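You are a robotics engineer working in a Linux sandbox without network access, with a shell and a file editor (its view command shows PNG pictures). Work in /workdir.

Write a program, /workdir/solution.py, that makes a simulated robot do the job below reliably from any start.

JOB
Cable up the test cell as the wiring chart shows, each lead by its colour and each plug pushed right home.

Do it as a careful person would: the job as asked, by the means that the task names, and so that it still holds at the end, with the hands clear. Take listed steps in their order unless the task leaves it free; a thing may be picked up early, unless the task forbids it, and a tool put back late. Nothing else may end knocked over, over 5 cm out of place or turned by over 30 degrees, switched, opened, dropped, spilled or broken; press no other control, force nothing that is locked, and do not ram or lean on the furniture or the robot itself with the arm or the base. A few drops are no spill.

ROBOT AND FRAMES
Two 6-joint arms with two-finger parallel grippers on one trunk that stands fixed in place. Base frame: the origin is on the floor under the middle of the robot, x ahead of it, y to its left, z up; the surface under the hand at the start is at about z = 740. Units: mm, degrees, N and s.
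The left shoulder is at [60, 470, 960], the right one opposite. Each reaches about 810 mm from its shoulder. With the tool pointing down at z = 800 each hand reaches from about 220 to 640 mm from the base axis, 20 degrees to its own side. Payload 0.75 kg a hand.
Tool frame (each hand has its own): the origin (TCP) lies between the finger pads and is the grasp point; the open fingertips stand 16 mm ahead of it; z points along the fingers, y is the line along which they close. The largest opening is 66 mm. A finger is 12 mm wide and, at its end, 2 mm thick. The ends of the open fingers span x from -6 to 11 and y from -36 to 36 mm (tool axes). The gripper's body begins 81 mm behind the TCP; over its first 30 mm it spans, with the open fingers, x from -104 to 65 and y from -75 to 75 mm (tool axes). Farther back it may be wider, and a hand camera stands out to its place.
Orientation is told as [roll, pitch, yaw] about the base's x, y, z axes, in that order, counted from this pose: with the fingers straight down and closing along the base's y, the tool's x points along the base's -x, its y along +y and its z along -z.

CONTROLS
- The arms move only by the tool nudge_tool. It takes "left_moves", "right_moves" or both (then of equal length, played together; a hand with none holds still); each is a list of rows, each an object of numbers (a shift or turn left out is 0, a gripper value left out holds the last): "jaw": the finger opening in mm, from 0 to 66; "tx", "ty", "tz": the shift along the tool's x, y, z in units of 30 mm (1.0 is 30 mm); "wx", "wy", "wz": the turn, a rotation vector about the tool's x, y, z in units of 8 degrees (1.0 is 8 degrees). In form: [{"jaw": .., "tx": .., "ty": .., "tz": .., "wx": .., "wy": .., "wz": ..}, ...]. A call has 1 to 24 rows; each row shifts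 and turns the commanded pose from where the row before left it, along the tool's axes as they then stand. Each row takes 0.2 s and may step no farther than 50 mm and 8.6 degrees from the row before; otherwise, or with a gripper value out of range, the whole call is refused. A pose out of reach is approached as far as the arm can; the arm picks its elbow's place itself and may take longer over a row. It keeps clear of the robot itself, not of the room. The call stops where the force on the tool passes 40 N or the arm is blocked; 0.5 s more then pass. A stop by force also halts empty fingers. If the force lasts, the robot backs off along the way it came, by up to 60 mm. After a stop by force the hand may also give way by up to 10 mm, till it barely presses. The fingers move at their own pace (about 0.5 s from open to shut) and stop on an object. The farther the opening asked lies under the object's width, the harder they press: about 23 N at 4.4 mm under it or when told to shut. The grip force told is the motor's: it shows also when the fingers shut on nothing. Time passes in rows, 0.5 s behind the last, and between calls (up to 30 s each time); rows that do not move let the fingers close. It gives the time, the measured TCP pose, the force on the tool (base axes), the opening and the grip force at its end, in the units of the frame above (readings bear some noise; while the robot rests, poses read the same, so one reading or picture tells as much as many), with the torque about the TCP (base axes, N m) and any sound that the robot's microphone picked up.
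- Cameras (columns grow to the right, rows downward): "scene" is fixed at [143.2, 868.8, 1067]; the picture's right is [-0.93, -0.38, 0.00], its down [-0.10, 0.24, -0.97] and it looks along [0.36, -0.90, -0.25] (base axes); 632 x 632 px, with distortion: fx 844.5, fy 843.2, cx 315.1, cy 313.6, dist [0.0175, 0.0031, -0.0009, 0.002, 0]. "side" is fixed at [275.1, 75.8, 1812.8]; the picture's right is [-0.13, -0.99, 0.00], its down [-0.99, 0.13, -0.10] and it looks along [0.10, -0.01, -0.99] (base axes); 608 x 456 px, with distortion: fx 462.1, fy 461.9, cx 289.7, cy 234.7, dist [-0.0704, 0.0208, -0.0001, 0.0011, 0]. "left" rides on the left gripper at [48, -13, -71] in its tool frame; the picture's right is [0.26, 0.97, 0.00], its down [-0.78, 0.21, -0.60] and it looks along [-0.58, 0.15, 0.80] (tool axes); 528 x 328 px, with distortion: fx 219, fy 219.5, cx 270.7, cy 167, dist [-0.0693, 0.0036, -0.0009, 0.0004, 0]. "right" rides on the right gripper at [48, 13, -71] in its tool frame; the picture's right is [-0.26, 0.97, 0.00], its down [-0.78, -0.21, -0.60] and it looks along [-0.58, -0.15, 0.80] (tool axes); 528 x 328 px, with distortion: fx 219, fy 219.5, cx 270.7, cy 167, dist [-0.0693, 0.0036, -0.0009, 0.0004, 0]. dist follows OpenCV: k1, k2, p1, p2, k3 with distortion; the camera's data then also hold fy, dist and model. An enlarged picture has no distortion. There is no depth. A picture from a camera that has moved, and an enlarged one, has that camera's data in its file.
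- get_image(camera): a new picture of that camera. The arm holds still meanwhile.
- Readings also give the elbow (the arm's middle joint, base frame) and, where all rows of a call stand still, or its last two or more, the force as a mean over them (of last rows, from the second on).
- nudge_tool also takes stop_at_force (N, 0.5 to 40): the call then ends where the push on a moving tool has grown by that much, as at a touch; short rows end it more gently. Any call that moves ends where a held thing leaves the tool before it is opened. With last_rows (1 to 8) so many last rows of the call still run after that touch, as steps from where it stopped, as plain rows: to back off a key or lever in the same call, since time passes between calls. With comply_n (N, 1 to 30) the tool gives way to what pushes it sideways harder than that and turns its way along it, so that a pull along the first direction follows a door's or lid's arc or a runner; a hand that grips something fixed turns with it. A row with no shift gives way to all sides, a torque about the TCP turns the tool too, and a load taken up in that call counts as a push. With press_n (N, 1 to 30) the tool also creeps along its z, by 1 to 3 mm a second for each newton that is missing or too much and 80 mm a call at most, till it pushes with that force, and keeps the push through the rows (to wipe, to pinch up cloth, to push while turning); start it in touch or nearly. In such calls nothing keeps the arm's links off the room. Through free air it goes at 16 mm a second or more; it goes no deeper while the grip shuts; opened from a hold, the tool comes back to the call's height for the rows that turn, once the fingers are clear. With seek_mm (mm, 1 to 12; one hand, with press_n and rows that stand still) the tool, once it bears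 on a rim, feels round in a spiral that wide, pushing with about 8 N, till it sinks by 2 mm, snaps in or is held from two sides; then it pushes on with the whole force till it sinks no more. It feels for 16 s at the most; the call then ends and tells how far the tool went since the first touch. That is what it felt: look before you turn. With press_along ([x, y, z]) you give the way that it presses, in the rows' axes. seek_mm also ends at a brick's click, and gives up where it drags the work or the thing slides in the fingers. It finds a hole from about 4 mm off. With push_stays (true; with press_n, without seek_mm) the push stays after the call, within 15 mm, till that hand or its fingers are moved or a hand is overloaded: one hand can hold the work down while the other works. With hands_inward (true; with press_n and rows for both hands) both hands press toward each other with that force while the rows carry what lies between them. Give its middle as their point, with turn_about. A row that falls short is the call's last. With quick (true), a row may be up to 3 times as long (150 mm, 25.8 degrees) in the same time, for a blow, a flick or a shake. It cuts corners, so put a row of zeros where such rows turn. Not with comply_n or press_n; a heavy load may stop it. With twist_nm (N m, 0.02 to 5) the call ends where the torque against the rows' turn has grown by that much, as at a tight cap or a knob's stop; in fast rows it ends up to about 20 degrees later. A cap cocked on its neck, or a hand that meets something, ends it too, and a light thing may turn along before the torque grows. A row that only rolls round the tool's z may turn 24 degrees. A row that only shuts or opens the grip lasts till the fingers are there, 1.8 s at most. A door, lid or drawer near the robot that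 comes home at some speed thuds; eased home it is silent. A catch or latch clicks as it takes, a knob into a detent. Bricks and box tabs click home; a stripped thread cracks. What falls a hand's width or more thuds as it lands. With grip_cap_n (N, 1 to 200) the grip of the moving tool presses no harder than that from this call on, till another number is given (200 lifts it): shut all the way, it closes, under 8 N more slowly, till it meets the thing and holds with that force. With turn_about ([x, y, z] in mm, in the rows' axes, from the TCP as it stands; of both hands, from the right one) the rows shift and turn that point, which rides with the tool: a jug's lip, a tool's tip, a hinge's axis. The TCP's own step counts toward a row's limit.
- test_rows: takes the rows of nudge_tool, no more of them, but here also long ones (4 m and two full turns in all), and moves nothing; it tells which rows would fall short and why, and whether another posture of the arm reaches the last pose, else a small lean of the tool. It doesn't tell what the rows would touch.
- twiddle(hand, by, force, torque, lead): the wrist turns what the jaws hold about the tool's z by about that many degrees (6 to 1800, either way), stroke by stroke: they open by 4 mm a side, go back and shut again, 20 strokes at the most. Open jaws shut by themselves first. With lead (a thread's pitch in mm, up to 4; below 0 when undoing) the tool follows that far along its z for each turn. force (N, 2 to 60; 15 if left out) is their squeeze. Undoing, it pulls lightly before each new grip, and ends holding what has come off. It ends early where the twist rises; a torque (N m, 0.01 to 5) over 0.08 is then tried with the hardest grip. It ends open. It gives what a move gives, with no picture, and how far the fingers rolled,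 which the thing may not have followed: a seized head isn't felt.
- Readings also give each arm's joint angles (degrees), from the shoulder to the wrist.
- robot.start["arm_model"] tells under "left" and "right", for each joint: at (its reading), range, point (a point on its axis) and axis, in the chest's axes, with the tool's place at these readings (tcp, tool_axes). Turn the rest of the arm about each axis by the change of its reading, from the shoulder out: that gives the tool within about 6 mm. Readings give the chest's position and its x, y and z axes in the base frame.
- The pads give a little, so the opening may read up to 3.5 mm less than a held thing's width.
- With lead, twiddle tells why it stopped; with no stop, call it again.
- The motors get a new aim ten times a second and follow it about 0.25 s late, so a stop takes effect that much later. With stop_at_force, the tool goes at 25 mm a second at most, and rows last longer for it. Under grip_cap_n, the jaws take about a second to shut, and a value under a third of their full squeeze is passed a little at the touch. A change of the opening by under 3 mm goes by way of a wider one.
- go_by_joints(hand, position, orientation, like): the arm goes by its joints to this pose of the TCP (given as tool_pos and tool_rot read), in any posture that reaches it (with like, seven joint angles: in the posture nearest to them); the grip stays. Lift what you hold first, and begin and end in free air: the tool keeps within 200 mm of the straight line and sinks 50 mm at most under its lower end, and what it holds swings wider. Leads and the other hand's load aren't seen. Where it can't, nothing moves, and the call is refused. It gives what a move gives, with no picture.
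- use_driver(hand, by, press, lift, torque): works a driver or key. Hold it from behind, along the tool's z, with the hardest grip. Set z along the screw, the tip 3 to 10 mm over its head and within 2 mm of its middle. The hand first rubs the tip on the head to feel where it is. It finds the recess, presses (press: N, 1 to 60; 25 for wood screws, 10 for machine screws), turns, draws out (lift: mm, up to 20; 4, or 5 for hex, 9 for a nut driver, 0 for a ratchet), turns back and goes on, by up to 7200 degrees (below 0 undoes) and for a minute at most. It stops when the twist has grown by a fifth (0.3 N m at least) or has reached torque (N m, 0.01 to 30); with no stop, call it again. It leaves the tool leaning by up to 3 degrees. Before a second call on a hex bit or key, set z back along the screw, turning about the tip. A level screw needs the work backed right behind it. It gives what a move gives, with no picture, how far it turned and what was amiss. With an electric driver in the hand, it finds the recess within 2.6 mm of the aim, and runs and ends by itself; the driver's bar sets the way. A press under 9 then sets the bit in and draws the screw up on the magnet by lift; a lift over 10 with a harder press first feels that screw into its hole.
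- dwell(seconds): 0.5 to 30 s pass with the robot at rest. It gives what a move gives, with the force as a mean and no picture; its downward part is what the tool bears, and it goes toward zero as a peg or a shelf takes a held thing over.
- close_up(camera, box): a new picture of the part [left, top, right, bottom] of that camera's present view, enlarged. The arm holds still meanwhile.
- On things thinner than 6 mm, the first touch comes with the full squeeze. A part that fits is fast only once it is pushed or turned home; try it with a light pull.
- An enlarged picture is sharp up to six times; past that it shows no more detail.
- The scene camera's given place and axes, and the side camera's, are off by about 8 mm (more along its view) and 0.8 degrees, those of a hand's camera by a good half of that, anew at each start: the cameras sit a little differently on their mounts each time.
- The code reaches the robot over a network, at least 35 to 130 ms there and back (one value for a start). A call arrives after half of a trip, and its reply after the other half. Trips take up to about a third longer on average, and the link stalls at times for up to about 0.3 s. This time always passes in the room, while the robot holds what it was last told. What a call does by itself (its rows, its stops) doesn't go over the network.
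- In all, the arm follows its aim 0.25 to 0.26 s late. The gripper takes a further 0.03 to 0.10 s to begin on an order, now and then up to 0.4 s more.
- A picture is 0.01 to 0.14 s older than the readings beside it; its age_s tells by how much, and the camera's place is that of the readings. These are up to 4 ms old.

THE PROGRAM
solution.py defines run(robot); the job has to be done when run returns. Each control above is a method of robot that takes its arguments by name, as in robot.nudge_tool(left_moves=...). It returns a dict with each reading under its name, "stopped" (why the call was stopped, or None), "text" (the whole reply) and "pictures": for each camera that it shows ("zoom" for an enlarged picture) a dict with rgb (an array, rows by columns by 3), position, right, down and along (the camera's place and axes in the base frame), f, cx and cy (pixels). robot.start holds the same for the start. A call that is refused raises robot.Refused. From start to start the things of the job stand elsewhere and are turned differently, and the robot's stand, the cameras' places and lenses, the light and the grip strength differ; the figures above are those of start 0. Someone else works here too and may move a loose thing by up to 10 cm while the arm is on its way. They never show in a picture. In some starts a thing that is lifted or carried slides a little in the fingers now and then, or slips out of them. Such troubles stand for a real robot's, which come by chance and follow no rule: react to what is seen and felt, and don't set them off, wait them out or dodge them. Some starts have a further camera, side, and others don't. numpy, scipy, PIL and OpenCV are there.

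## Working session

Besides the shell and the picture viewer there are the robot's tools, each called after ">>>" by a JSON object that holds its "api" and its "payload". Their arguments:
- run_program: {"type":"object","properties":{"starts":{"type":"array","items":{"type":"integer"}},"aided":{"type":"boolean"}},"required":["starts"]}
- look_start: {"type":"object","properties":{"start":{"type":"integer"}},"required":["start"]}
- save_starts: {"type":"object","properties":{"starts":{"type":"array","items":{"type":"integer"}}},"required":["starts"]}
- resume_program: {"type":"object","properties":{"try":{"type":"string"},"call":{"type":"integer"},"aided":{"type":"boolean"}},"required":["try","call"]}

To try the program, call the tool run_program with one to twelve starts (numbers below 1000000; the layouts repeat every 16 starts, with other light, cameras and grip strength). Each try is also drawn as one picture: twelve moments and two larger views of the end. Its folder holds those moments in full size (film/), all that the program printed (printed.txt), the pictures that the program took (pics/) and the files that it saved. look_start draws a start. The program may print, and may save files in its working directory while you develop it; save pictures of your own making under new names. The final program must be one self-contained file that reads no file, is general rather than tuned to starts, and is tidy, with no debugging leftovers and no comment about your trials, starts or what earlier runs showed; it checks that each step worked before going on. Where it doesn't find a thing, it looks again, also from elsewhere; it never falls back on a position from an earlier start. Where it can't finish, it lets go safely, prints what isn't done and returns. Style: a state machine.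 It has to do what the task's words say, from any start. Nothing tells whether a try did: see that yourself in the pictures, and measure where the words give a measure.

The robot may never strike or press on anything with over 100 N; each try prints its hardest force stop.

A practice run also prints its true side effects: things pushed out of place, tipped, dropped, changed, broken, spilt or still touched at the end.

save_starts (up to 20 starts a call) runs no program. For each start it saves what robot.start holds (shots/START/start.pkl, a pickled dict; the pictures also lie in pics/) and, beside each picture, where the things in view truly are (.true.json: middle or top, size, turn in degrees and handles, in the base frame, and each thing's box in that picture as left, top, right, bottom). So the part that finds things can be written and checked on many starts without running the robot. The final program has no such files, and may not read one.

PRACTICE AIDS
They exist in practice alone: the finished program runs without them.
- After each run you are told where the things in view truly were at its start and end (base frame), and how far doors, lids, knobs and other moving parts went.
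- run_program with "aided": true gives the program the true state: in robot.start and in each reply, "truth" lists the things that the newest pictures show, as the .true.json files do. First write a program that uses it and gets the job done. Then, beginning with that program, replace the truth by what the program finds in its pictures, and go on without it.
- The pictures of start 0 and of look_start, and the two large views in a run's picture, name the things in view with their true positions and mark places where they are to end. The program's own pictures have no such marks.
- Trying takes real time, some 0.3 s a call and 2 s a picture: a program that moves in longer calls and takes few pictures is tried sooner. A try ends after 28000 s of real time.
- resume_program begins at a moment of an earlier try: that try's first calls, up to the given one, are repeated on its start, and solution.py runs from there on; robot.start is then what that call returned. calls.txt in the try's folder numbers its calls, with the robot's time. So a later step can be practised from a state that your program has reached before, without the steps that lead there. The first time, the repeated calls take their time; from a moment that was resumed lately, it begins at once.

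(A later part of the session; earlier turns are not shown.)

```bash
cd /workdir && ls && cat p_geom.py && cat p_face.py
```

```text
an1.py
ba.py
base.py
dev.py
faces1.py
faces2.py
faces3.py
faces4.py
faces5.py
faces6.py
faceviews.pkl
fmodels.pkl
fposes.pkl
mont.py
p_face.py
p_geom.py
p_plug.py
pics
plugs1.py
runs
shots
showp.py
solution.py
start0
t1.py
tips1.py
v
import numpy as np
import cv2
from scipy.spatial import ConvexHull
from scipy.spatial.transform import Rotation

# ---------------------------------------------------------------------------------------------
# Poses (4 x 4 matrices, mm) and pictures
# ---------------------------------------------------------------------------------------------


def pose(shift=(0, 0, 0), turn=(0, 0, 0)):
    """A pose from a shift and a rotation vector in degrees."""
    T = np.eye(4)
    T[:3, :3] = cv2.Rodrigues(np.radians(np.array(turn, float)))[0]
    T[:3, 3] = shift
    return T


def inverse(T):
    return np.linalg.inv(T)


def turn_of(T):
    """The rotation vector of a pose, in degrees."""
    return Rotation.from_matrix(T[:3, :3]).as_rotvec(degrees=True)


def twist_of(T):
    return np.r_[T[:3, 3], turn_of(T)]


def heading_of(T):
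    return np.degrees(np.arctan2(T[1, 0], T[0, 0]))


def carry(T, points):
    return np.asarray(points, float) @ T[:3, :3].T + T[:3, 3]


def box_corners(xs, ys, zs):
    return np.array([(x, y, z) for x in xs for y in ys for z in zs], float)


class Picture:
    """A picture with its camera's lens and pose."""

    def __init__(self, data):
        self.rgb = np.ascontiguousarray(data["rgb"])
        self.grey = cv2.cvtColor(self.rgb, cv2.COLOR_RGB2GRAY).astype(np.float32)
        self.size = np.array(self.grey.shape[::-1])
        self.f = data["f"]
        self.K = np.array([[self.f, 0, data["cx"]], [0, data.get("fy", self.f), data["cy"]], [0, 0, 1]])
        self.dist = np.array(data.get("dist", np.zeros(5)), float)
        u, _, v = np.linalg.svd(np.array([data["right"], data["down"], data["along"]], float).T)
        self.pose = pose(data["position"])
        self.pose[:3, :3] = u @ v

    @property
    def eye(self):
        return self.pose[:3, 3]

    def project(self, points):
        local = carry(inverse(self.pose), np.reshape(points, (-1, 3)))
        flat = local[:, :2] / np.maximum(local[:, 2:], 1.0)
        r2 = np.minimum((flat ** 2).sum(1, keepdims=True), 3.0)
        flat = flat * (1 + self.dist[0] * r2 + self.dist[1] * r2 ** 2)
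        return flat * np.diag(self.K)[:2] + self.K[:2, 2]

    def rays(self, pixels):
        flat = cv2.undistortPoints(np.reshape(pixels, (-1, 1, 2)).astype(float), self.K, self.dist)[:, 0]
        return np.c_[flat, np.ones(len(flat))] @ self.pose[:3, :3].T

    def sample(self, image, pixels):
        pixels = pixels.astype(np.float32)
        return cv2.remap(image, pixels[..., 0], pixels[..., 1], cv2.INTER_LINEAR, borderMode=cv2.BORDER_REPLICATE)


def fit_pose(errors, start, prior, spread, rounds=6):
    """The pose that makes errors(pose) small (in units of their noise; outliers lose weight).

    It is held to the prior by spread: six standard deviations, in mm and degrees along the prior's axes.
    Gives the pose and the covariance of these six numbers.
    """
    x = twist_of(inverse(prior) @ start)
    hold = np.diag(1 / np.square(np.array(spread, float)))

    def at(x):
        return prior @ pose(x[:3], x[3:])

    for _ in range(rounds):
        e = errors(at(x))
        J = np.stack([(errors(at(x + 0.01 * d)) - e) / 0.01 for d in np.eye(6)], 1)
        scale = max(2.0, 2.5 * np.median(np.abs(e)))
        weighted = J.T / (1 + (e / scale) ** 2)
        covariance = np.linalg.inv(weighted @ J + hold)
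        x = x - covariance @ (weighted @ e + hold @ x)
    return at(x), covariance


def peak_offset(left, middle, right):
    """Where a parabola through three samples peaks, counted from the middle one."""
    return 0.5 * (left - right) / np.minimum(left - 2 * middle + right, -1e-9)


# ---------------------------------------------------------------------------------------------
# Device fronts: drawn from their lettering and found by matching that drawing
# ---------------------------------------------------------------------------------------------

# Advance, left edge and right edge of each capital, in hundredths of the letter height.
PLAIN = {"A": (97, 0, 97), "B": (97, 12, 89), "C": (105, 7, 99), "E": (97, 12, 91), "G": (113, 7, 102),
         "H": (105, 12, 93), "I": (40, 13, 27), "K": (97, 12, 95), "L": (81, 12, 76), "M": (121, 12, 109),
         "N": (105, 12, 93), "O": (113, 7, 106), "P": (97, 12, 89), "R": (105, 12, 98), "S": (97, 7, 90),
         "T": (89, 3, 85), "W": (137, 1, 137), " ": (40, 0, 0)}
BOLD = {"A": (105, 4, 101), "B": (105, 10, 98), "E": (97, 10, 91), "L": (89, 10, 84), "N": (105, 10, 95),
        "O": (113, 6, 107), "P": (97, 10, 92), "S": (97, 4, 91), "T": (89, 2, 87), "U": (105, 9, 96),
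        "1": (81, 9, 55), "2": (81, 5, 75)}
KERNING = {"TA": -11, "AT": -11, "TO": -3, "P ": -3, "L ": -5}
DRAWN = 12  # pixels per mm of a drawing


def letter_mask(letter, width, height, stroke):
    """A capital of that size in pixels, 0 to 1."""
    thin = np.zeros((400, 400), np.uint8)
    cv2.putText(thin, letter, (40, 300), cv2.FONT_HERSHEY_SIMPLEX, 10, 255, 1)
    rows, cols = np.nonzero(thin)
    line = np.ones((round(height), round(width)), np.uint8)
    edge = (stroke - 1) / 2
    cols = edge + (cols - cols.min()) / max(np.ptp(cols), 1) * (line.shape[1] - stroke)
    rows = edge + (rows - rows.min()) / np.ptp(rows) * (line.shape[0] - stroke)
    line[rows.round().astype(int), cols.round().astype(int)] = 0
    return np.clip(stroke / 2 + 0.5 - cv2.distanceTransform(line, cv2.DIST_L2, 5), 0, 1)


class Front:
    """The front of a device. Its frame: x into the device, y left, z up, origin in the middle at socket height.

    shades: grey of the housing and of the print. words: (text, font, middle y, base line z, height).
    sockets: name -> (y, kind).
    """

    def __init__(self, width, shades, words, sockets):
        self.width, self.sockets = width, sockets
        self.half = np.array([width / 2, 36.0])
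        self.drawing = np.full(np.round(2 * DRAWN * self.half[::-1]).astype(int), shades[0], np.float32)
        self.marks = []  # (y, z, half width, half height) of the pieces that are matched one by one
        for word in words:
            self._write(*word, shades[1])
        for y, kind in sockets.values():
            self._draw_socket(y, kind)
        self.marks = np.array(self.marks)

    def _paint(self, mask, y, z, shade):
        middle = (self.half - (y, z)) * DRAWN - np.array(mask.shape[::-1]) / 2
        cover = cv2.warpAffine(mask.astype(np.float32), np.c_[np.eye(2), middle], self.drawing.shape[::-1])
        self.drawing += cover * (shade - self.drawing)

    def _write(self, text, font, y, z, height, shade):
        steps = [font[c][0] + KERNING.get(text[i:i + 2], 0) for i, c in enumerate(text)]
        starts = np.cumsum([0] + steps[:-1]) - sum(steps) / 2
        stroke = (0.2 if font is BOLD else 0.125) * height
        for letter, start in zip(text, starts):
            left, right = (start + np.array(font[letter][1:])) * height / 100
            if right > left:
                place = (y - (left + right) / 2, z + height / 2)
                self._paint(letter_mask(letter, *(DRAWN * np.array([right - left, height, stroke]))), *place, shade)
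                self.marks.append((*place, max(right - left, 0.6 * height) / 2 + 0.8, height / 2 + 1.0))

    def _draw_socket(self, y, kind):
        width, height = SOCKET_SIZE[kind]
        u, v = np.abs(np.mgrid[-150:151, -150:151][::-1]) / DRAWN
        outside = np.hypot(u, v) - width / 2 if kind == "round" else np.maximum(u - width / 2, v - height / 2)
        self._paint(np.clip(0.5 - (outside - SOCKET_RIM / 2) * DRAWN, 0, 1), y, 0, 140)
        self._paint(np.clip(0.5 - (outside + SOCKET_RIM / 2) * DRAWN, 0, 1), y, 0, 25)
        for side in (-1, 1):
            for level in (-1, 1):
                self.marks.append((y + side * width / 3, level * height / 3, width / 6 + 1.5, height / 6 + 1.5))

    def outline(self):
        return box_corners([0], [-self.half[0], self.half[0]], [-self.half[1], self.half[1]])

    def _scaled(self, scale, blur):
        """The drawing at that many pixels per mm, with its middle pixel on the origin."""
        soft = cv2.GaussianBlur(self.drawing, (0, 0), blur * DRAWN)
        reach = np.floor(self.half * scale).astype(int)
        back = np.c_[np.eye(2) * DRAWN / scale, (self.half - reach / scale) * DRAWN - 0.5]
        return cv2.warpAffine(soft, back, 2 * reach + 1, flags=cv2.WARP_INVERSE_MAP | cv2.INTER_LINEAR,
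                              borderMode=cv2.BORDER_REPLICATE), reach

    @staticmethod
    def _head_on(picture, grey, T, scale, reach):
        """An enlarged picture, redrawn as a head-on view of the plane of a front at T."""
        local = inverse(picture.pose) @ T
        grid = np.array([[-1 / scale, 0, reach[0] / scale], [0, -1 / scale, reach[1] / scale], [0, 0, 1]])
        return cv2.warpPerspective(grey, picture.K @ local[:3, 1:] @ grid, 2 * np.asarray(reach) + 1,
                                   flags=cv2.WARP_INVERSE_MAP | cv2.INTER_LINEAR, borderMode=cv2.BORDER_REPLICATE)

    def search(self, picture, guess, slack, headings=(0,)):
        """The best match of the whole front within slack (mm along x, y, z) of the guess, and its score."""
        def detail(image):
            image = np.log(image + 15)
            return cv2.GaussianBlur(image, (0, 0), 0.8) - cv2.GaussianBlur(image, (0, 0), 4)

        drawing, reach = self._scaled(1, 0.5)
        drawing = detail(drawing)[4:-4, 4:-4]
        margin = np.array(slack[1:], int)
        distance = np.linalg.norm(guess[:3, 3] - picture.eye)
        grey = cv2.GaussianBlur(picture.grey, (0, 0), max(0.3, 0.4 * picture.f / distance))
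        steps = int(np.ceil(slack[0] / (0.035 * distance)))
        best = (-1, guess)
        for depth in np.linspace(-slack[0], slack[0], 2 * steps + 1):
            for heading in headings:
                for roll in (-6, -3, 0, 3, 6):
                    T = guess @ pose((depth, 0, 0), (0, 0, heading)) @ pose(turn=(roll, 0, 0))
                    view = detail(self._head_on(picture, grey, T, 1, reach - 4 + margin))
                    _, score, _, at = cv2.minMaxLoc(cv2.matchTemplate(view, drawing, cv2.TM_CCOEFF_NORMED))
                    if score > best[0]:
                        best = (score, T @ pose((0, *(margin - at))))
        return best[1], best[0]

    def match(self, picture, T, slack):
        """The marks that show within slack mm of where T puts them: their numbers and their pixels."""
        sharpness = picture.f / np.linalg.norm(T[:3, 3] - picture.eye)
        scale = min(1.3 * sharpness, 6.0, 25 / slack)
        blur = max(0.7 / scale, 0.06 * slack)
        drawing, reach = self._scaled(scale, np.hypot(blur, 0.6 / sharpness))
        room = int(np.ceil(slack * scale)) + 1
        grey = cv2.GaussianBlur(picture.grey, (0, 0), blur * sharpness)
        view = self._head_on(picture, grey, T, scale, reach + room)
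        shown = picture.project(carry(T, np.c_[np.zeros(len(self.marks)), self.marks[:, :2]]))
        numbers, places = [], []
        for n in np.nonzero(((shown > 4) & (shown < picture.size - 4)).all(1))[0]:
            mark = self.marks[n]
            low = np.maximum(np.round(reach - (mark[:2] + mark[2:]) * scale), 0).astype(int)
            high = np.minimum(np.round(reach - (mark[:2] - mark[2:]) * scale), 2 * reach).astype(int) + 1
            piece = drawing[low[1]:high[1], low[0]:high[0]]
            around = view[low[1]:high[1] + 2 * room, low[0]:high[0] + 2 * room]
            scores = cv2.matchTemplate(around, piece, cv2.TM_CCOEFF_NORMED)
            _, score, _, (col, row) = cv2.minMaxLoc(scores)
            if score < 0.72 or not (0 < col < 2 * room and 0 < row < 2 * room):
                continue
            if around[row:row + piece.shape[0], col:col + piece.shape[1]].std() < 0.15 * piece.std():
                continue
            shift = (col + peak_offset(*scores[row, col - 1:col + 2]), row + peak_offset(*scores[row - 1:row + 2, col]))
            numbers.append(n)
            places.append((0, *(mark[:2] - (np.array(shift) - room) / scale)))
        return np.array(numbers, int), picture.project(carry(T, np.reshape(places, (-1, 3))))

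    def refine(self, pictures, guess, spread, slacks=(4, 2, 1, 0.7), about=0.0):
        """The pose that fits the marks in pictures from one place, and the marks that agree with it.

        The guess is held with that spread about the point of the front at y = about.
        """
        T = guess
        pivot = pose((0, about, 0))
        for slack in slacks:
            found = [(picture, *self.match(picture, T, slack)) for picture in pictures]
            numbers = np.concatenate([n for _, n, _ in found])
            if len(numbers) < 3:
                return T, numbers[:0]

            def errors(P):
                noise = 0.08 / np.linalg.norm(P[:3, 3] - pictures[0].eye)
                return np.concatenate([
                    (picture.project(carry(P, np.c_[np.zeros(len(n)), self.marks[n, :2] - (about, 0)])) - pixels).ravel()
                    / np.hypot(noise * picture.f, 0.15) for picture, n, pixels in found])

            T = fit_pose(errors, T @ pivot, guess @ pivot, spread)[0] @ inverse(pivot)
        return T, np.unique(numbers[np.hypot(*errors(T @ pivot).reshape(-1, 2).T) < 3.5])
```

```bash
cd /workdir && cat p_plug.py && cat dev.py && cat base.py && cat solution.py && cat showp.py && cat tips1.py
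```

```text
# ---------------------------------------------------------------------------------------------
# Plugs: a few convex parts whose outline is fitted to a picture
# ---------------------------------------------------------------------------------------------


def tint(picture, colour):
    """How strongly each pixel shows a lead's colour."""
    mix = {"red": (1, -1, 0), "green": (-1, 1, 0), "yellow": (0.3, 0.7, -1), "white": (0.3, 0.4, 0.3)}[colour]
    return picture.rgb.astype(np.float32) @ np.array(mix, np.float32)


class Solid:
    """A convex part, given by its corners."""

    def __init__(self, corners):
        self.corners = np.array(corners, float)
        self.planes = np.unique(ConvexHull(self.corners).equations.round(5), axis=0)

    def meets(self, eye, points, reach=1.0, margin=0.0):
        """Which rays from the eye meet the part before they are reach times as long as the way to the points."""
        room = margin - (self.planes[:, :3] @ eye + self.planes[:, 3])
        rate = (points - eye) @ self.planes[:, :3].T
        cross = room / np.where(np.abs(rate) < 1e-9, 1e-9, rate)
        enter = np.where(rate < 0, cross, 0).max(1)
        leave = np.where(rate >= 0, cross, reach).min(1)
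        return enter < np.minimum(leave, reach)

    def outline(self, eye, spacing):
        """Points along the part's silhouette as seen from the eye, and the silhouette's direction there."""
        sight = self.corners.mean(0) - eye
        across = np.linalg.svd(sight[None])[2][1:]
        rays = self.corners - eye
        flat = rays @ across.T / (rays @ sight)[:, None] * (sight @ sight)
        order = cv2.convexHull(flat.astype(np.float32), returnPoints=False)[:, 0]
        order = np.r_[order, order[0]]
        run = np.r_[0, np.cumsum(np.linalg.norm(np.diff(flat[order], axis=0), axis=1))]
        marks = np.arange(spacing / 2, run[-1], spacing)
        side = np.searchsorted(run, marks) - 1
        ways = np.diff(self.corners[order], axis=0)[side]
        points = self.corners[order][side] + ways * ((marks - run[side]) / np.diff(run)[side])[:, None]
        return points, ways / np.linalg.norm(ways, axis=1, keepdims=True)


def prism(section, back, front, bevel=0.0):
    """A prism along x over the corners (y, z) of a section, its edges rounded off."""
    section = np.array(section, float)
    if not bevel:
        return Solid([(x, *p) for x in (back, front) for p in section])
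    core = section * (1 - bevel / np.abs(section).max(0))
    ball = [(np.sin(a), np.cos(a) * np.cos(b), np.cos(a) * np.sin(b))
            for a in np.radians([-90, -45, 0, 45, 90]) for b in np.radians(np.arange(0, 360, 30))]
    points = np.array([(x, *p) for x in (back + bevel, front - bevel) for p in core])
    points = np.unique((points[:, None] + bevel * np.array(ball)).reshape(-1, 3).round(6), axis=0)
    return Solid(points[ConvexHull(points).vertices])


def oblong(width, height):
    return [(y * width / 2, z * height / 2) for y in (-1, 1) for z in (-1, 1)]


def polygon(radius, sides):
    angles = 2 * np.pi * np.arange(sides) / sides
    return radius * np.c_[np.sin(angles), np.cos(angles)]


class Plug:
    """A plug's shape. Its frame: x toward the nose, z up as it lies, origin on the shoulder behind the nose."""

    def __init__(self, kind, width, height, nose, length, collar, bevel, boot):
        self.kind, self.width, self.height, self.length = kind, width, height, length
        self.nose_length = nose[0]
        self.grip = np.array([-(length + collar) / 2, 0, 0])
        section = polygon(1, 6) * (width / np.sqrt(3), height / 2) if kind == "round" else oblong(width, height)
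        self.body = prism(section, -length, -collar + (bevel if collar else 0) * 0, bevel)
        self.boot = Solid([(x, *p) for x, r in ((-length, boot[1]), (-length - boot[0], boot[2])) for p in polygon(r, 20)])
        self.nose = prism(polygon(nose[1] / 2, 20) if kind == "round" else oblong(*nose[1:]), 0, nose[0])
        self.cord = prism(polygon(boot[2] + 0.6, 8), -length - boot[0] - 25, -length - boot[0] + 0.5)
        self.bare = [self.nose] + ([prism(section, -collar, 0)] if collar else [])

    def outline(self, eye, spacing, hiders=()):
        """Visible outline points in the plug's frame: places, directions, part middles and whether they are coloured."""
        coloured = [self.body, self.boot]
        found = []
        for part in coloured + self.bare:
            points, ways = part.outline(eye, spacing)
            shown = np.ones(len(points), bool)
            for other in coloured + self.bare + [self.cord]:
                if other is part:
                    continue
                if part in coloured and other in self.bare:
                    shown &= ~other.meets(eye, points, 0.999, -0.3)
                elif part in coloured or other in self.bare:
                    shown &= ~other.meets(eye, points, 3.0, 0.3)
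                else:
                    shown &= ~other.meets(eye, points, 3.0, 0.6)
            for hider, T in hiders:
                shown &= ~hider.meets(carry(T, eye), carry(T, points))
            found.append((points[shown], ways[shown], np.tile(part.corners.mean(0), (shown.sum(), 1)),
                          np.full(shown.sum(), part in coloured)))
        return [np.concatenate(column) for column in zip(*found)]

    def edges(self, picture, colour, T, slack, hiders=()):
        """The picture's edges within slack mm of the outline at T: model points, pixels, normals and noise."""
        eye = carry(inverse(T), picture.eye)
        points, ways, middles, coloured = self.outline(eye, 0.7, [(h, inverse(H) @ T) for h, H in hiders])
        sharpness = picture.f / np.linalg.norm(eye)
        pixels = picture.project(carry(T, points))
        along = picture.project(carry(T, points + 0.1 * ways)) - pixels
        along /= np.maximum(np.linalg.norm(along, axis=1, keepdims=True), 1e-9)
        normals = along[:, ::-1] * (1, -1)
        normals *= np.sign(((pixels - picture.project(carry(T, middles))) * normals).sum(1))[:, None]
        step = max(0.5, slack * sharpness / 24)
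        count = int(np.ceil(max(slack * sharpness, 2.0) / step))
        offsets = np.arange(-count - 2, count + 3) * step
        grid = pixels[:, None] + offsets[:, None] * normals[:, None]
        blur = max(0.7, step)
        slopes = []
        for image in (tint(picture, colour), picture.grey):
            image = cv2.GaussianBlur(image, (0, 0), blur)
            profile = sum(picture.sample(image, grid + k * along[:, None]) for k in (-blur, 0, blur)) / 3
            slopes.append((profile[:, :-2] - profile[:, 2:]) / (2 * step) * blur)
        slope = np.where(coloured[:, None], slopes[0], np.abs(slopes[1]))
        inner = slope[:, 1:-1]
        peaks = np.where((inner >= slope[:, :-2]) & (inner > slope[:, 2:]), inner, 0)
        best = (peaks * (1 - 0.5 * (offsets[2:-2] / offsets[-2]) ** 2)).argmax(1)
        rows = np.arange(len(best))
        strength = peaks[rows, best]
        shift = offsets[2 + best] + step * peak_offset(*(slope[rows, best + k] for k in range(3)))
        good = (strength > 1.5) & ((pixels > 3) & (pixels < picture.size - 4)).all(1)
        noise = np.hypot(0.07 * sharpness, 0.3 + 3 / np.maximum(strength, 1)) * np.where(coloured, 1, 2)
        return points[good], (pixels + shift[:, None] * normals)[good], normals[good], noise[good], len(points)

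    def refine(self, colour, pictures, guess, spread, slacks=(4, 3, 2, 1, 0.6), hiders=(), prior=None):
        """The pose whose outline fits the pictures, and the share of the outline that lies on an edge."""
        T = guess
        for slack in slacks:
            found = [(picture, *self.edges(picture, colour, T, slack, hiders)) for picture in pictures]
            if sum(len(f[1]) for f in found) < 12:
                return guess, 0.0

            def errors(P):
                return np.concatenate([((picture.project(carry(P, points)) - pixels) * normals).sum(1) / noise
                                       for picture, points, pixels, normals, noise, _ in found])

            T = fit_pose(errors, T, guess if prior is None else prior, spread, 4)[0]
        return T, (np.abs(errors(T)) < 2.5).sum() / sum(f[-1] for f in found)

import json,pickle,glob,sys
for f in ('p_geom.py','p_face.py','p_plug.py'): exec(open('/workdir/'+f).read())
from mont import grid,save
np.set_printoptions(linewidth=200,suppress=True,precision=2)
def lp(f):
    p=json.load(open(f[:-4]+'.json')); p['rgb']=cv2.imread(f)[...,::-1].copy(); return Picture(p)
def rp(run,n): return lp(glob.glob(f'/workdir/runs/{run:03d}_*/pics/{n:03d}_*.png')[0])
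def drawplug(p,P,T,hiders=(),col=None,k=2,crop=None):
    im=cv2.resize(p.rgb,None,fx=k,fy=k,interpolation=cv2.INTER_CUBIC)
    pts,_,_,c=P.outline(carry(inverse(T),p.eye),.7,[(h,inverse(H)@T) for h,H in hiders])
    uv=(p.project(carry(T,pts))+.5)*k-.5
    for u,cc in zip(uv,c): cv2.circle(im,tuple((u*16).astype(int)),14,(0,255,255) if cc else (255,0,255),-1,cv2.LINE_AA,4)
    if crop:
        c=((uv.min(0)+uv.max(0))/2).astype(int); im=cv2.getRectSubPix(im,crop,tuple(map(float,c)))
    return im[::-1,::-1] if p.size[1]==328 else im
import numpy as np, cv2, pickle, time
from scipy.spatial.transform import Rotation as Rot
R0=np.diag([-1.,1.,-1.])
def rpy2R(r): return Rot.from_euler('xyz',r,degrees=True).as_matrix()@R0
def R2rpy(R): return Rot.from_matrix(R@R0).as_euler('xyz',degrees=True)
class Arm:
    def __init__(s,robot,side):
        s.robot=robot; s.side=side; s.take(robot.start); s.cp=s.p.copy(); s.cR=s.R.copy()
    def take(s,r):
        s.r=r; s.p=np.array(r[s.side+'_tool_pos'],float); s.R=rpy2R(r[s.side+'_tool_rot'])
    def rows(s,p,R,p0,R0_,step=30,astep=6,jaw=None):
        rv=Rot.from_matrix(R0_.T@R).as_rotvec()
        n=int(max(1,np.ceil(np.linalg.norm(p-p0)/step),np.ceil(np.degrees(np.linalg.norm(rv))/astep)))
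        out=[];Rc=R0_
        for i in range(n):
            t=Rc.T@(p-p0)/n/30; w=np.degrees(rv)/n/8
            d=dict(tx=t[0],ty=t[1],tz=t[2],wx=w[0],wy=w[1],wz=w[2])
            d={k:float(v) for k,v in d.items()}
            if jaw is not None: d['jaw']=jaw
            out.append(d); Rc=Rc@Rot.from_rotvec(rv/n).as_matrix()
        return out
    def nudge(s,rows,**k):
        r=s.robot.nudge_tool(**{s.side+'_moves':rows},**k); s.take(r); return r
    def go(s,p,rpy,jaw=None,**k):
        p=np.array(p,float);R=rpy2R(rpy)
        r=s.nudge(s.rows(p,R,s.p,s.R,jaw=jaw),**k)
        print('go',s.side,p,rpy,'->',s.p,R2rpy(s.R).round(1),r['stopped'],r[s.side+'_contact_force'],list(r['pictures']),r['time'])
        return r
class Cam:
    def __init__(s,p):
        s.rgb=p.get('rgb'); s.p=np.array(p['position'],float)
        M=np.array([p['right'],p['down'],p['along']],float).T
        u,_,v=np.linalg.svd(M); s.R=u@v
        s.K=np.array([[p['f'],0,p['cx']],[0,p.get('fy',p['f']),p['cy']],[0,0,1.]])
        s.d=np.array(p.get('dist',[0]*5),float)
    def proj(s,X):
        X=(np.array(X,float).reshape(-1,3)-s.p)@s.R
        return cv2.projectPoints(X,np.zeros(3),np.zeros(3),s.K,s.d)[0].reshape(-1,2)
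    def ray(s,uv):
        n=cv2.undistortPoints(np.array(uv,float).reshape(-1,1,2),s.K,s.d).reshape(-1,2)
        return np.c_[n,np.ones(len(n))]@s.R.T
    def onz(s,uv,z):
        r=s.ray(uv); return s.p+r*((z-s.p[2])/r[:,2])[:,None]
def loadcam(f):
    import json
    p=json.load(open(f[:-4]+'.json')); p['rgb']=cv2.imread(f)[...,::-1].copy(); return Cam(p)
def campose(A):
    if not hasattr(A,'tc'):
        c=Cam(A.robot.start['pictures'][A.side]); p=np.array(A.robot.start[A.side+'_tool_pos']); R=rpy2R(A.robot.start[A.side+'_tool_rot'])
        A.tc=(R.T@(c.p-p),R.T@c.R)
    c=Cam(A.robot.start['pictures'][A.side]); c.p=A.p+A.R@A.tc[0]; c.R=A.R@A.tc[1]; return c
def zoom(A,X,m=10):
    uv=campose(A).proj(X); lo=uv.min(0)-m; hi=uv.max(0)+m
    lo=np.maximum(lo,0); hi=np.minimum(hi,[528,328])
    return Cam(A.robot.close_up(camera=A.side,box=[int(lo[0]),int(lo[1]),int(hi[0]),int(hi[1])])['pictures']['zoom'])
def goc(A,p,R,jaw=None,step=30,astep=6,**k):
    p=np.array(p,float)
    if np.ndim(R)==1: R=rpy2R(R)
    r=A.nudge(A.rows(p,R,A.cp,A.cR,step,astep,jaw=jaw),**k); A.cp=p; A.cR=R; return r
def jac(model,q):
    R=np.eye(3);t=np.zeros(3);P=[];Z=[]
    for i in range(7):
        a=np.array(model['axis'][i]);p=np.array(model['point'][i])
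        if not a.any(): continue
        P.append(R@p+t);Z.append(R@a)
        Ri=Rot.from_rotvec(a*np.radians(q[i]-model['at'][i])).as_matrix()
        t=R@(p-Ri@p)+t;R=R@Ri
    tcp=R@np.array(model['tcp'])+t
    return np.array([np.r_[np.cross(z,tcp-p),z] for p,z in zip(P,Z)]).T,tcp+[0,0,960],R@np.array(model['tool_axes']).T
def settle(A,p,R,n=3,jaw=None,g=.8):
    p=np.array(p,float)
    if np.ndim(R)==1: R=rpy2R(R)
    goc(A,p,R,jaw)
    for i in range(n):
        goc(A,A.cp+g*(p-A.p),Rot.from_rotvec(g*Rot.from_matrix(R@A.R.T).as_rotvec()).as_matrix()@A.cR)
def st(A,tag=''):
    r=A.r;s=A.side
    print(tag,'cmd',A.cp.round(1),'at',A.p,R2rpy(A.R).round(1),'F',r[s+'_contact_force'],'gap',r[s+'_finger_gap'],r[s+'_finger_force'],r['stopped'],[l for l in r['text'].split('\n') if not l.startswith(('left','right','chest','time'))])
import numpy as np, cv2, pickle, time
from scipy.spatial.transform import Rotation as Rot
R0=np.diag([-1.,1.,-1.])
def rpy2R(r): return Rot.from_euler('xyz',r,degrees=True).as_matrix()@R0
def R2rpy(R): return Rot.from_matrix(R@R0).as_euler('xyz',degrees=True)
class Arm:
    def __init__(s,robot,side):
        s.robot=robot; s.side=side; s.take(robot.start); s.cp=s.p.copy(); s.cR=s.R.copy()
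    def take(s,r):
        s.r=r; s.p=np.array(r[s.side+'_tool_pos'],float); s.R=rpy2R(r[s.side+'_tool_rot'])
    def rows(s,p,R,p0,R0_,step=30,astep=6,jaw=None):
        rv=Rot.from_matrix(R0_.T@R).as_rotvec()
        n=int(max(1,np.ceil(np.linalg.norm(p-p0)/step),np.ceil(np.degrees(np.linalg.norm(rv))/astep)))
        out=[];Rc=R0_
        for i in range(n):
            t=Rc.T@(p-p0)/n/30; w=np.degrees(rv)/n/8
            d=dict(tx=t[0],ty=t[1],tz=t[2],wx=w[0],wy=w[1],wz=w[2])
            d={k:float(v) for k,v in d.items()}
            if jaw is not None: d['jaw']=jaw
            out.append(d); Rc=Rc@Rot.from_rotvec(rv/n).as_matrix()
        return out
    def nudge(s,rows,**k):
        r=s.robot.nudge_tool(**{s.side+'_moves':rows},**k); s.take(r); return r
    def go(s,p,rpy,jaw=None,**k):
        p=np.array(p,float);R=rpy2R(rpy)
        r=s.nudge(s.rows(p,R,s.p,s.R,jaw=jaw),**k)
        print('go',s.side,p,rpy,'->',s.p,R2rpy(s.R).round(1),r['stopped'],r[s.side+'_contact_force'],list(r['pictures']),r['time'])
        return r
class Cam:
    def __init__(s,p):
        s.rgb=p.get('rgb'); s.p=np.array(p['position'],float)
        M=np.array([p['right'],p['down'],p['along']],float).T
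        u,_,v=np.linalg.svd(M); s.R=u@v
        s.K=np.array([[p['f'],0,p['cx']],[0,p.get('fy',p['f']),p['cy']],[0,0,1.]])
        s.d=np.array(p.get('dist',[0]*5),float)
    def proj(s,X):
        X=(np.array(X,float).reshape(-1,3)-s.p)@s.R
        return cv2.projectPoints(X,np.zeros(3),np.zeros(3),s.K,s.d)[0].reshape(-1,2)
    def ray(s,uv):
        n=cv2.undistortPoints(np.array(uv,float).reshape(-1,1,2),s.K,s.d).reshape(-1,2)
        return np.c_[n,np.ones(len(n))]@s.R.T
    def onz(s,uv,z):
        r=s.ray(uv); return s.p+r*((z-s.p[2])/r[:,2])[:,None]
def loadcam(f):
    import json
    p=json.load(open(f[:-4]+'.json')); p['rgb']=cv2.imread(f)[...,::-1].copy(); return Cam(p)
def campose(A):
    if not hasattr(A,'tc'):
        c=Cam(A.robot.start['pictures'][A.side]); p=np.array(A.robot.start[A.side+'_tool_pos']); R=rpy2R(A.robot.start[A.side+'_tool_rot'])
        A.tc=(R.T@(c.p-p),R.T@c.R)
    c=Cam(A.robot.start['pictures'][A.side]); c.p=A.p+A.R@A.tc[0]; c.R=A.R@A.tc[1]; return c
def zoom(A,X,m=10):
    uv=campose(A).proj(X); lo=uv.min(0)-m; hi=uv.max(0)+m
    lo=np.maximum(lo,0); hi=np.minimum(hi,[528,328])
    return Cam(A.robot.close_up(camera=A.side,box=[int(lo[0]),int(lo[1]),int(hi[0]),int(hi[1])])['pictures']['zoom'])
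def goc(A,p,R,jaw=None,step=30,astep=6,**k):
    p=np.array(p,float)
    if np.ndim(R)==1: R=rpy2R(R)
    r=A.nudge(A.rows(p,R,A.cp,A.cR,step,astep,jaw=jaw),**k); A.cp=p; A.cR=R; return r
def jac(model,q):
    R=np.eye(3);t=np.zeros(3);P=[];Z=[]
    for i in range(7):
        a=np.array(model['axis'][i]);p=np.array(model['point'][i])
        if not a.any(): continue
        P.append(R@p+t);Z.append(R@a)
        Ri=Rot.from_rotvec(a*np.radians(q[i]-model['at'][i])).as_matrix()
        t=R@(p-Ri@p)+t;R=R@Ri
    tcp=R@np.array(model['tcp'])+t
    return np.array([np.r_[np.cross(z,tcp-p),z] for p,z in zip(P,Z)]).T,tcp+[0,0,960],R@np.array(model['tool_axes']).T
def settle(A,p,R,n=3,jaw=None,g=.8):
    p=np.array(p,float)
    if np.ndim(R)==1: R=rpy2R(R)
    goc(A,p,R,jaw)
    for i in range(n):
        goc(A,A.cp+g*(p-A.p),Rot.from_rotvec(g*Rot.from_matrix(R@A.R.T).as_rotvec()).as_matrix()@A.cR)
def st(A,tag=''):
    r=A.r;s=A.side
    print(tag,'cmd',A.cp.round(1),'at',A.p,R2rpy(A.R).round(1),'F',r[s+'_contact_force'],'gap',r[s+'_finger_gap'],r[s+'_finger_force'],r['stopped'],[l for l in r['text'].split('\n') if not l.startswith(('left','right','chest','time'))])
DEV={'stop':(590,313,40),'enable':(570,186,40),'ctrlA':(550,45,75),'ctrlB':(532,-65,75),'cam':(510,-215,40),'sw':(487,-355,70)}
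PL={'r0':(487,315),'r1':(429,246),'g0':(500,170),'g1':(464,88),'w0':(466,1),'w1':(441,-85),'y0':(410,-228),'y1':(355,-299)}
def run(robot):
    log=[]
    for side,ps in(('left',(((410,330,880),-52,-25),((400,170,900),-48,15),((400,120,880),-52,-25),((380,-20,900),-48,5))),
                   ('right',(((380,20,880),-52,-25),((360,-130,900),-48,10),((350,-180,880),-52,-30),((330,-340,900),-48,10)))):
        A=Arm(robot,side)
        for k,(p,t,yaw) in enumerate(ps):
            settle(A,p,[0,t,yaw],1,jaw=66); goc(A,A.cp,A.cR)
            c=campose(A)
            for n,v in list(DEV.items())+list(PL.items()):
                X=np.array([[v[0],v[1]+a*v[2],z] for a in(-1,1) for z in(745,815)] if len(v)==3 else [[v[0]+a*25,v[1]+b*18,747] for a in(-1,1) for b in(-1,1)],float)
                uv=c.proj(X.mean(0))[0]
                if np.linalg.norm(X.mean(0)-c.p)<370 and ((X-c.p)@c.R[:,2]).min()>60 and 40<uv[0]<490 and 15<uv[1]<135:
                    r=None
                    uv=c.proj(X); lo=np.maximum(uv.min(0)-12,0); hi=np.minimum(uv.max(0)+12,[528,328])
                    r=robot.close_up(camera=side,box=[int(x) for x in np.r_[lo,hi]])
                    log.append((side,k,n,r['pictures']['zoom']))
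        goc(A,[330,250 if side=='left' else -250,1000],[0,0,0])
    pickle.dump(log,open('log.pkl','wb')); print([l[:3] for l in log])
import sys,glob
from mont import *
fs=[]
for a in sys.argv[2:]: fs+=sorted(glob.glob(a))
ims=[]
for f in fs:
    i=cv2.imread(f)[...,::-1].copy()
    if i.shape[0]==328: i=i[::-1,::-1].copy()
    else: i=cv2.resize(i,(int(i.shape[1]*328/i.shape[0]),328),interpolation=cv2.INTER_AREA)
    cv2.putText(i,f.split('/')[-1][:-4],(3,14),0,.5,(255,0,255),1); ims.append(i)
save('v/m.png',grid(ims,int(sys.argv[1]))); print(len(fs))
from dev import *
R0=np.diag([-1.,1.,-1.])
def toolpose(r,s):
    T=pose(r[s+'_tool_pos']);T[:3,:3]=Rotation.from_euler('xyz',r[s+'_tool_rot'],degrees=True).as_matrix()@R0;return T
out=[]
for s in range(16):
    d=pickle.load(open(f'shots/{s}/start.pkl','rb'))
    for side in('left','right'):
        p=Picture(d['pictures'][side]);T=toolpose(d,side);g=d[side+'_finger_gap']/2
        G=cv2.resize(p.grey,None,fx=4,fy=4,interpolation=cv2.INTER_CUBIC);tips=[]
        for sg in(-1,1):
            a,b=p.project(carry(T,[(2,sg*g,16),(2,sg*(g+6),-10)]));u=(a-b)/np.linalg.norm(a-b)
            yy,xx=np.mgrid[:G.shape[0],:G.shape[1]];px=np.c_[xx.ravel(),yy.ravel()]/4-3/8
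            near=np.linalg.norm(px-a,axis=1)<22;v=G.ravel()[near];th=(np.percentile(v,5)+np.percentile(v,80))/2
            m=(near&(G.ravel()<th)).reshape(G.shape).astype(np.uint8);n,l,st,_=cv2.connectedComponentsWithStats(m);q=px[(l==1+st[1:,4].argmax()).ravel()]
            tip=q[(q@u).argmax()];r=p.rays(tip)[0]@T[:3,:3];e=carry(inverse(T),p.eye);tips.append(e+r*(16-e[2])/r[2])
        out.append(np.r_[tips[0][:2],tips[1][:2]]);print(s,side,out[-1],e if s<2 else '')
out=np.array(out);print(np.median(out[::2],0),np.median(out[1::2],0))
O=pickle.load(open('fmodels.pkl','rb'))
for n,k in dict(stop=.971,enable=.986,ctrl=1,cam=.999,sw=32/32.5).items():
    m=O[n][0];print(n,m['w']*k,[(w[0],(np.array(w[2:])*k).round(2).tolist()) for w in m['words']],{a:np.round(np.array(b)*k,2).tolist() for a,b in m['size'].items()})
```

View /workdir/start0/pics/000_scene.png

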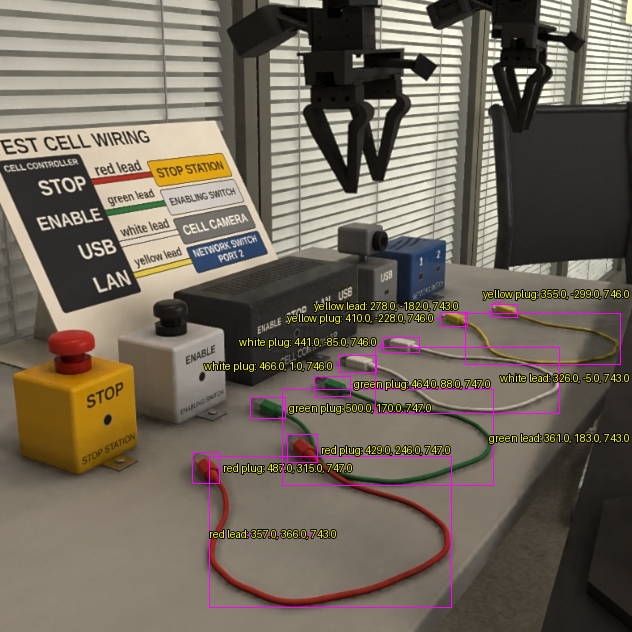

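```bash
cd /workdir && ls runs runs/008* runs/007* runs/007*/pics | head -150; cat mont.py; python showp.py 4 'shots/[0-7]/pics/*left.png' 'shots/[0-7]/pics/*right.png'
```

```text
runs:
002_start0
003_start0
004_start0
005_start0
006_start0
007_start7
008_start0

runs/007_start7:
calls.txt
film
film.png
pics
printed.txt
solution.py

runs/007_start7/pics:
000_left.json
000_left.png
000_right.json
000_right.png
000_scene.json
000_scene.png
000_side.json
000_side.png
001_zoom.json
001_zoom.png
002_zoom.json
002_zoom.png
003_zoom.json
003_zoom.png
004_zoom.json
004_zoom.png
005_zoom.json
005_zoom.png
006_zoom.json
006_zoom.png
009_zoom.json
009_zoom.png
013_zoom.json
013_zoom.png
017_zoom.json
017_zoom.png
020_zoom.json
020_zoom.png
027_zoom.json
027_zoom.png
030_zoom.json
030_zoom.png
034_zoom.json
034_zoom.png
037_zoom.json
037_zoom.png
042_zoom.json
042_zoom.png
045_zoom.json
045_zoom.png
049_zoom.json
049_zoom.png
053_zoom.json
053_zoom.png

runs/008_start0:
calls.txt
film
film.png
log.pkl
pics
printed.txt
solution.py
import pickle,numpy as np,cv2,sys
def load(s): return pickle.load(open(f'/workdir/shots/{s}/start.pkl','rb'))
def grid(ims,nc):
    h=max(i.shape[0] for i in ims); w=max(i.shape[1] for i in ims)
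    nr=(len(ims)+nc-1)//nc
    G=np.zeros((nr*h,nc*w,3),np.uint8)
    for k,i in enumerate(ims):
        if i.ndim==2: i=np.dstack([i]*3)
        G[k//nc*h:k//nc*h+i.shape[0],k%nc*w:k%nc*w+i.shape[1]]=i
    return G
def save(n,G): cv2.imwrite(n,np.ascontiguousarray(G[...,::-1]))
if __name__=='__main__':
    for cam in ['scene','side']:
        ims=[]
        for s in range(16):
            d=load(s)
            if cam in d['pictures']:
                p=d['pictures'][cam]
                i=p['rgb'].copy(); cv2.putText(i,str(s),(5,30),0,1,(255,0,255),2); ims.append(i)
                print(s,cam,p['position'],p['along'],p['f'],i.shape)
        for k in range(0,len(ims),6): save(f'v/{cam}{k//6}.png',grid(ims[k:k+6],3))
    for s in range(16):
        d=load(s); print(s,d['left_tool_pos'],d['right_tool_pos'],d['chest position'],list(d['pictures']), d['pictures']['left']['f'],d['pictures']['left']['rgb'].shape,d['pictures']['right']['f'], d['arm_model']['left']['point'][1])
16
```

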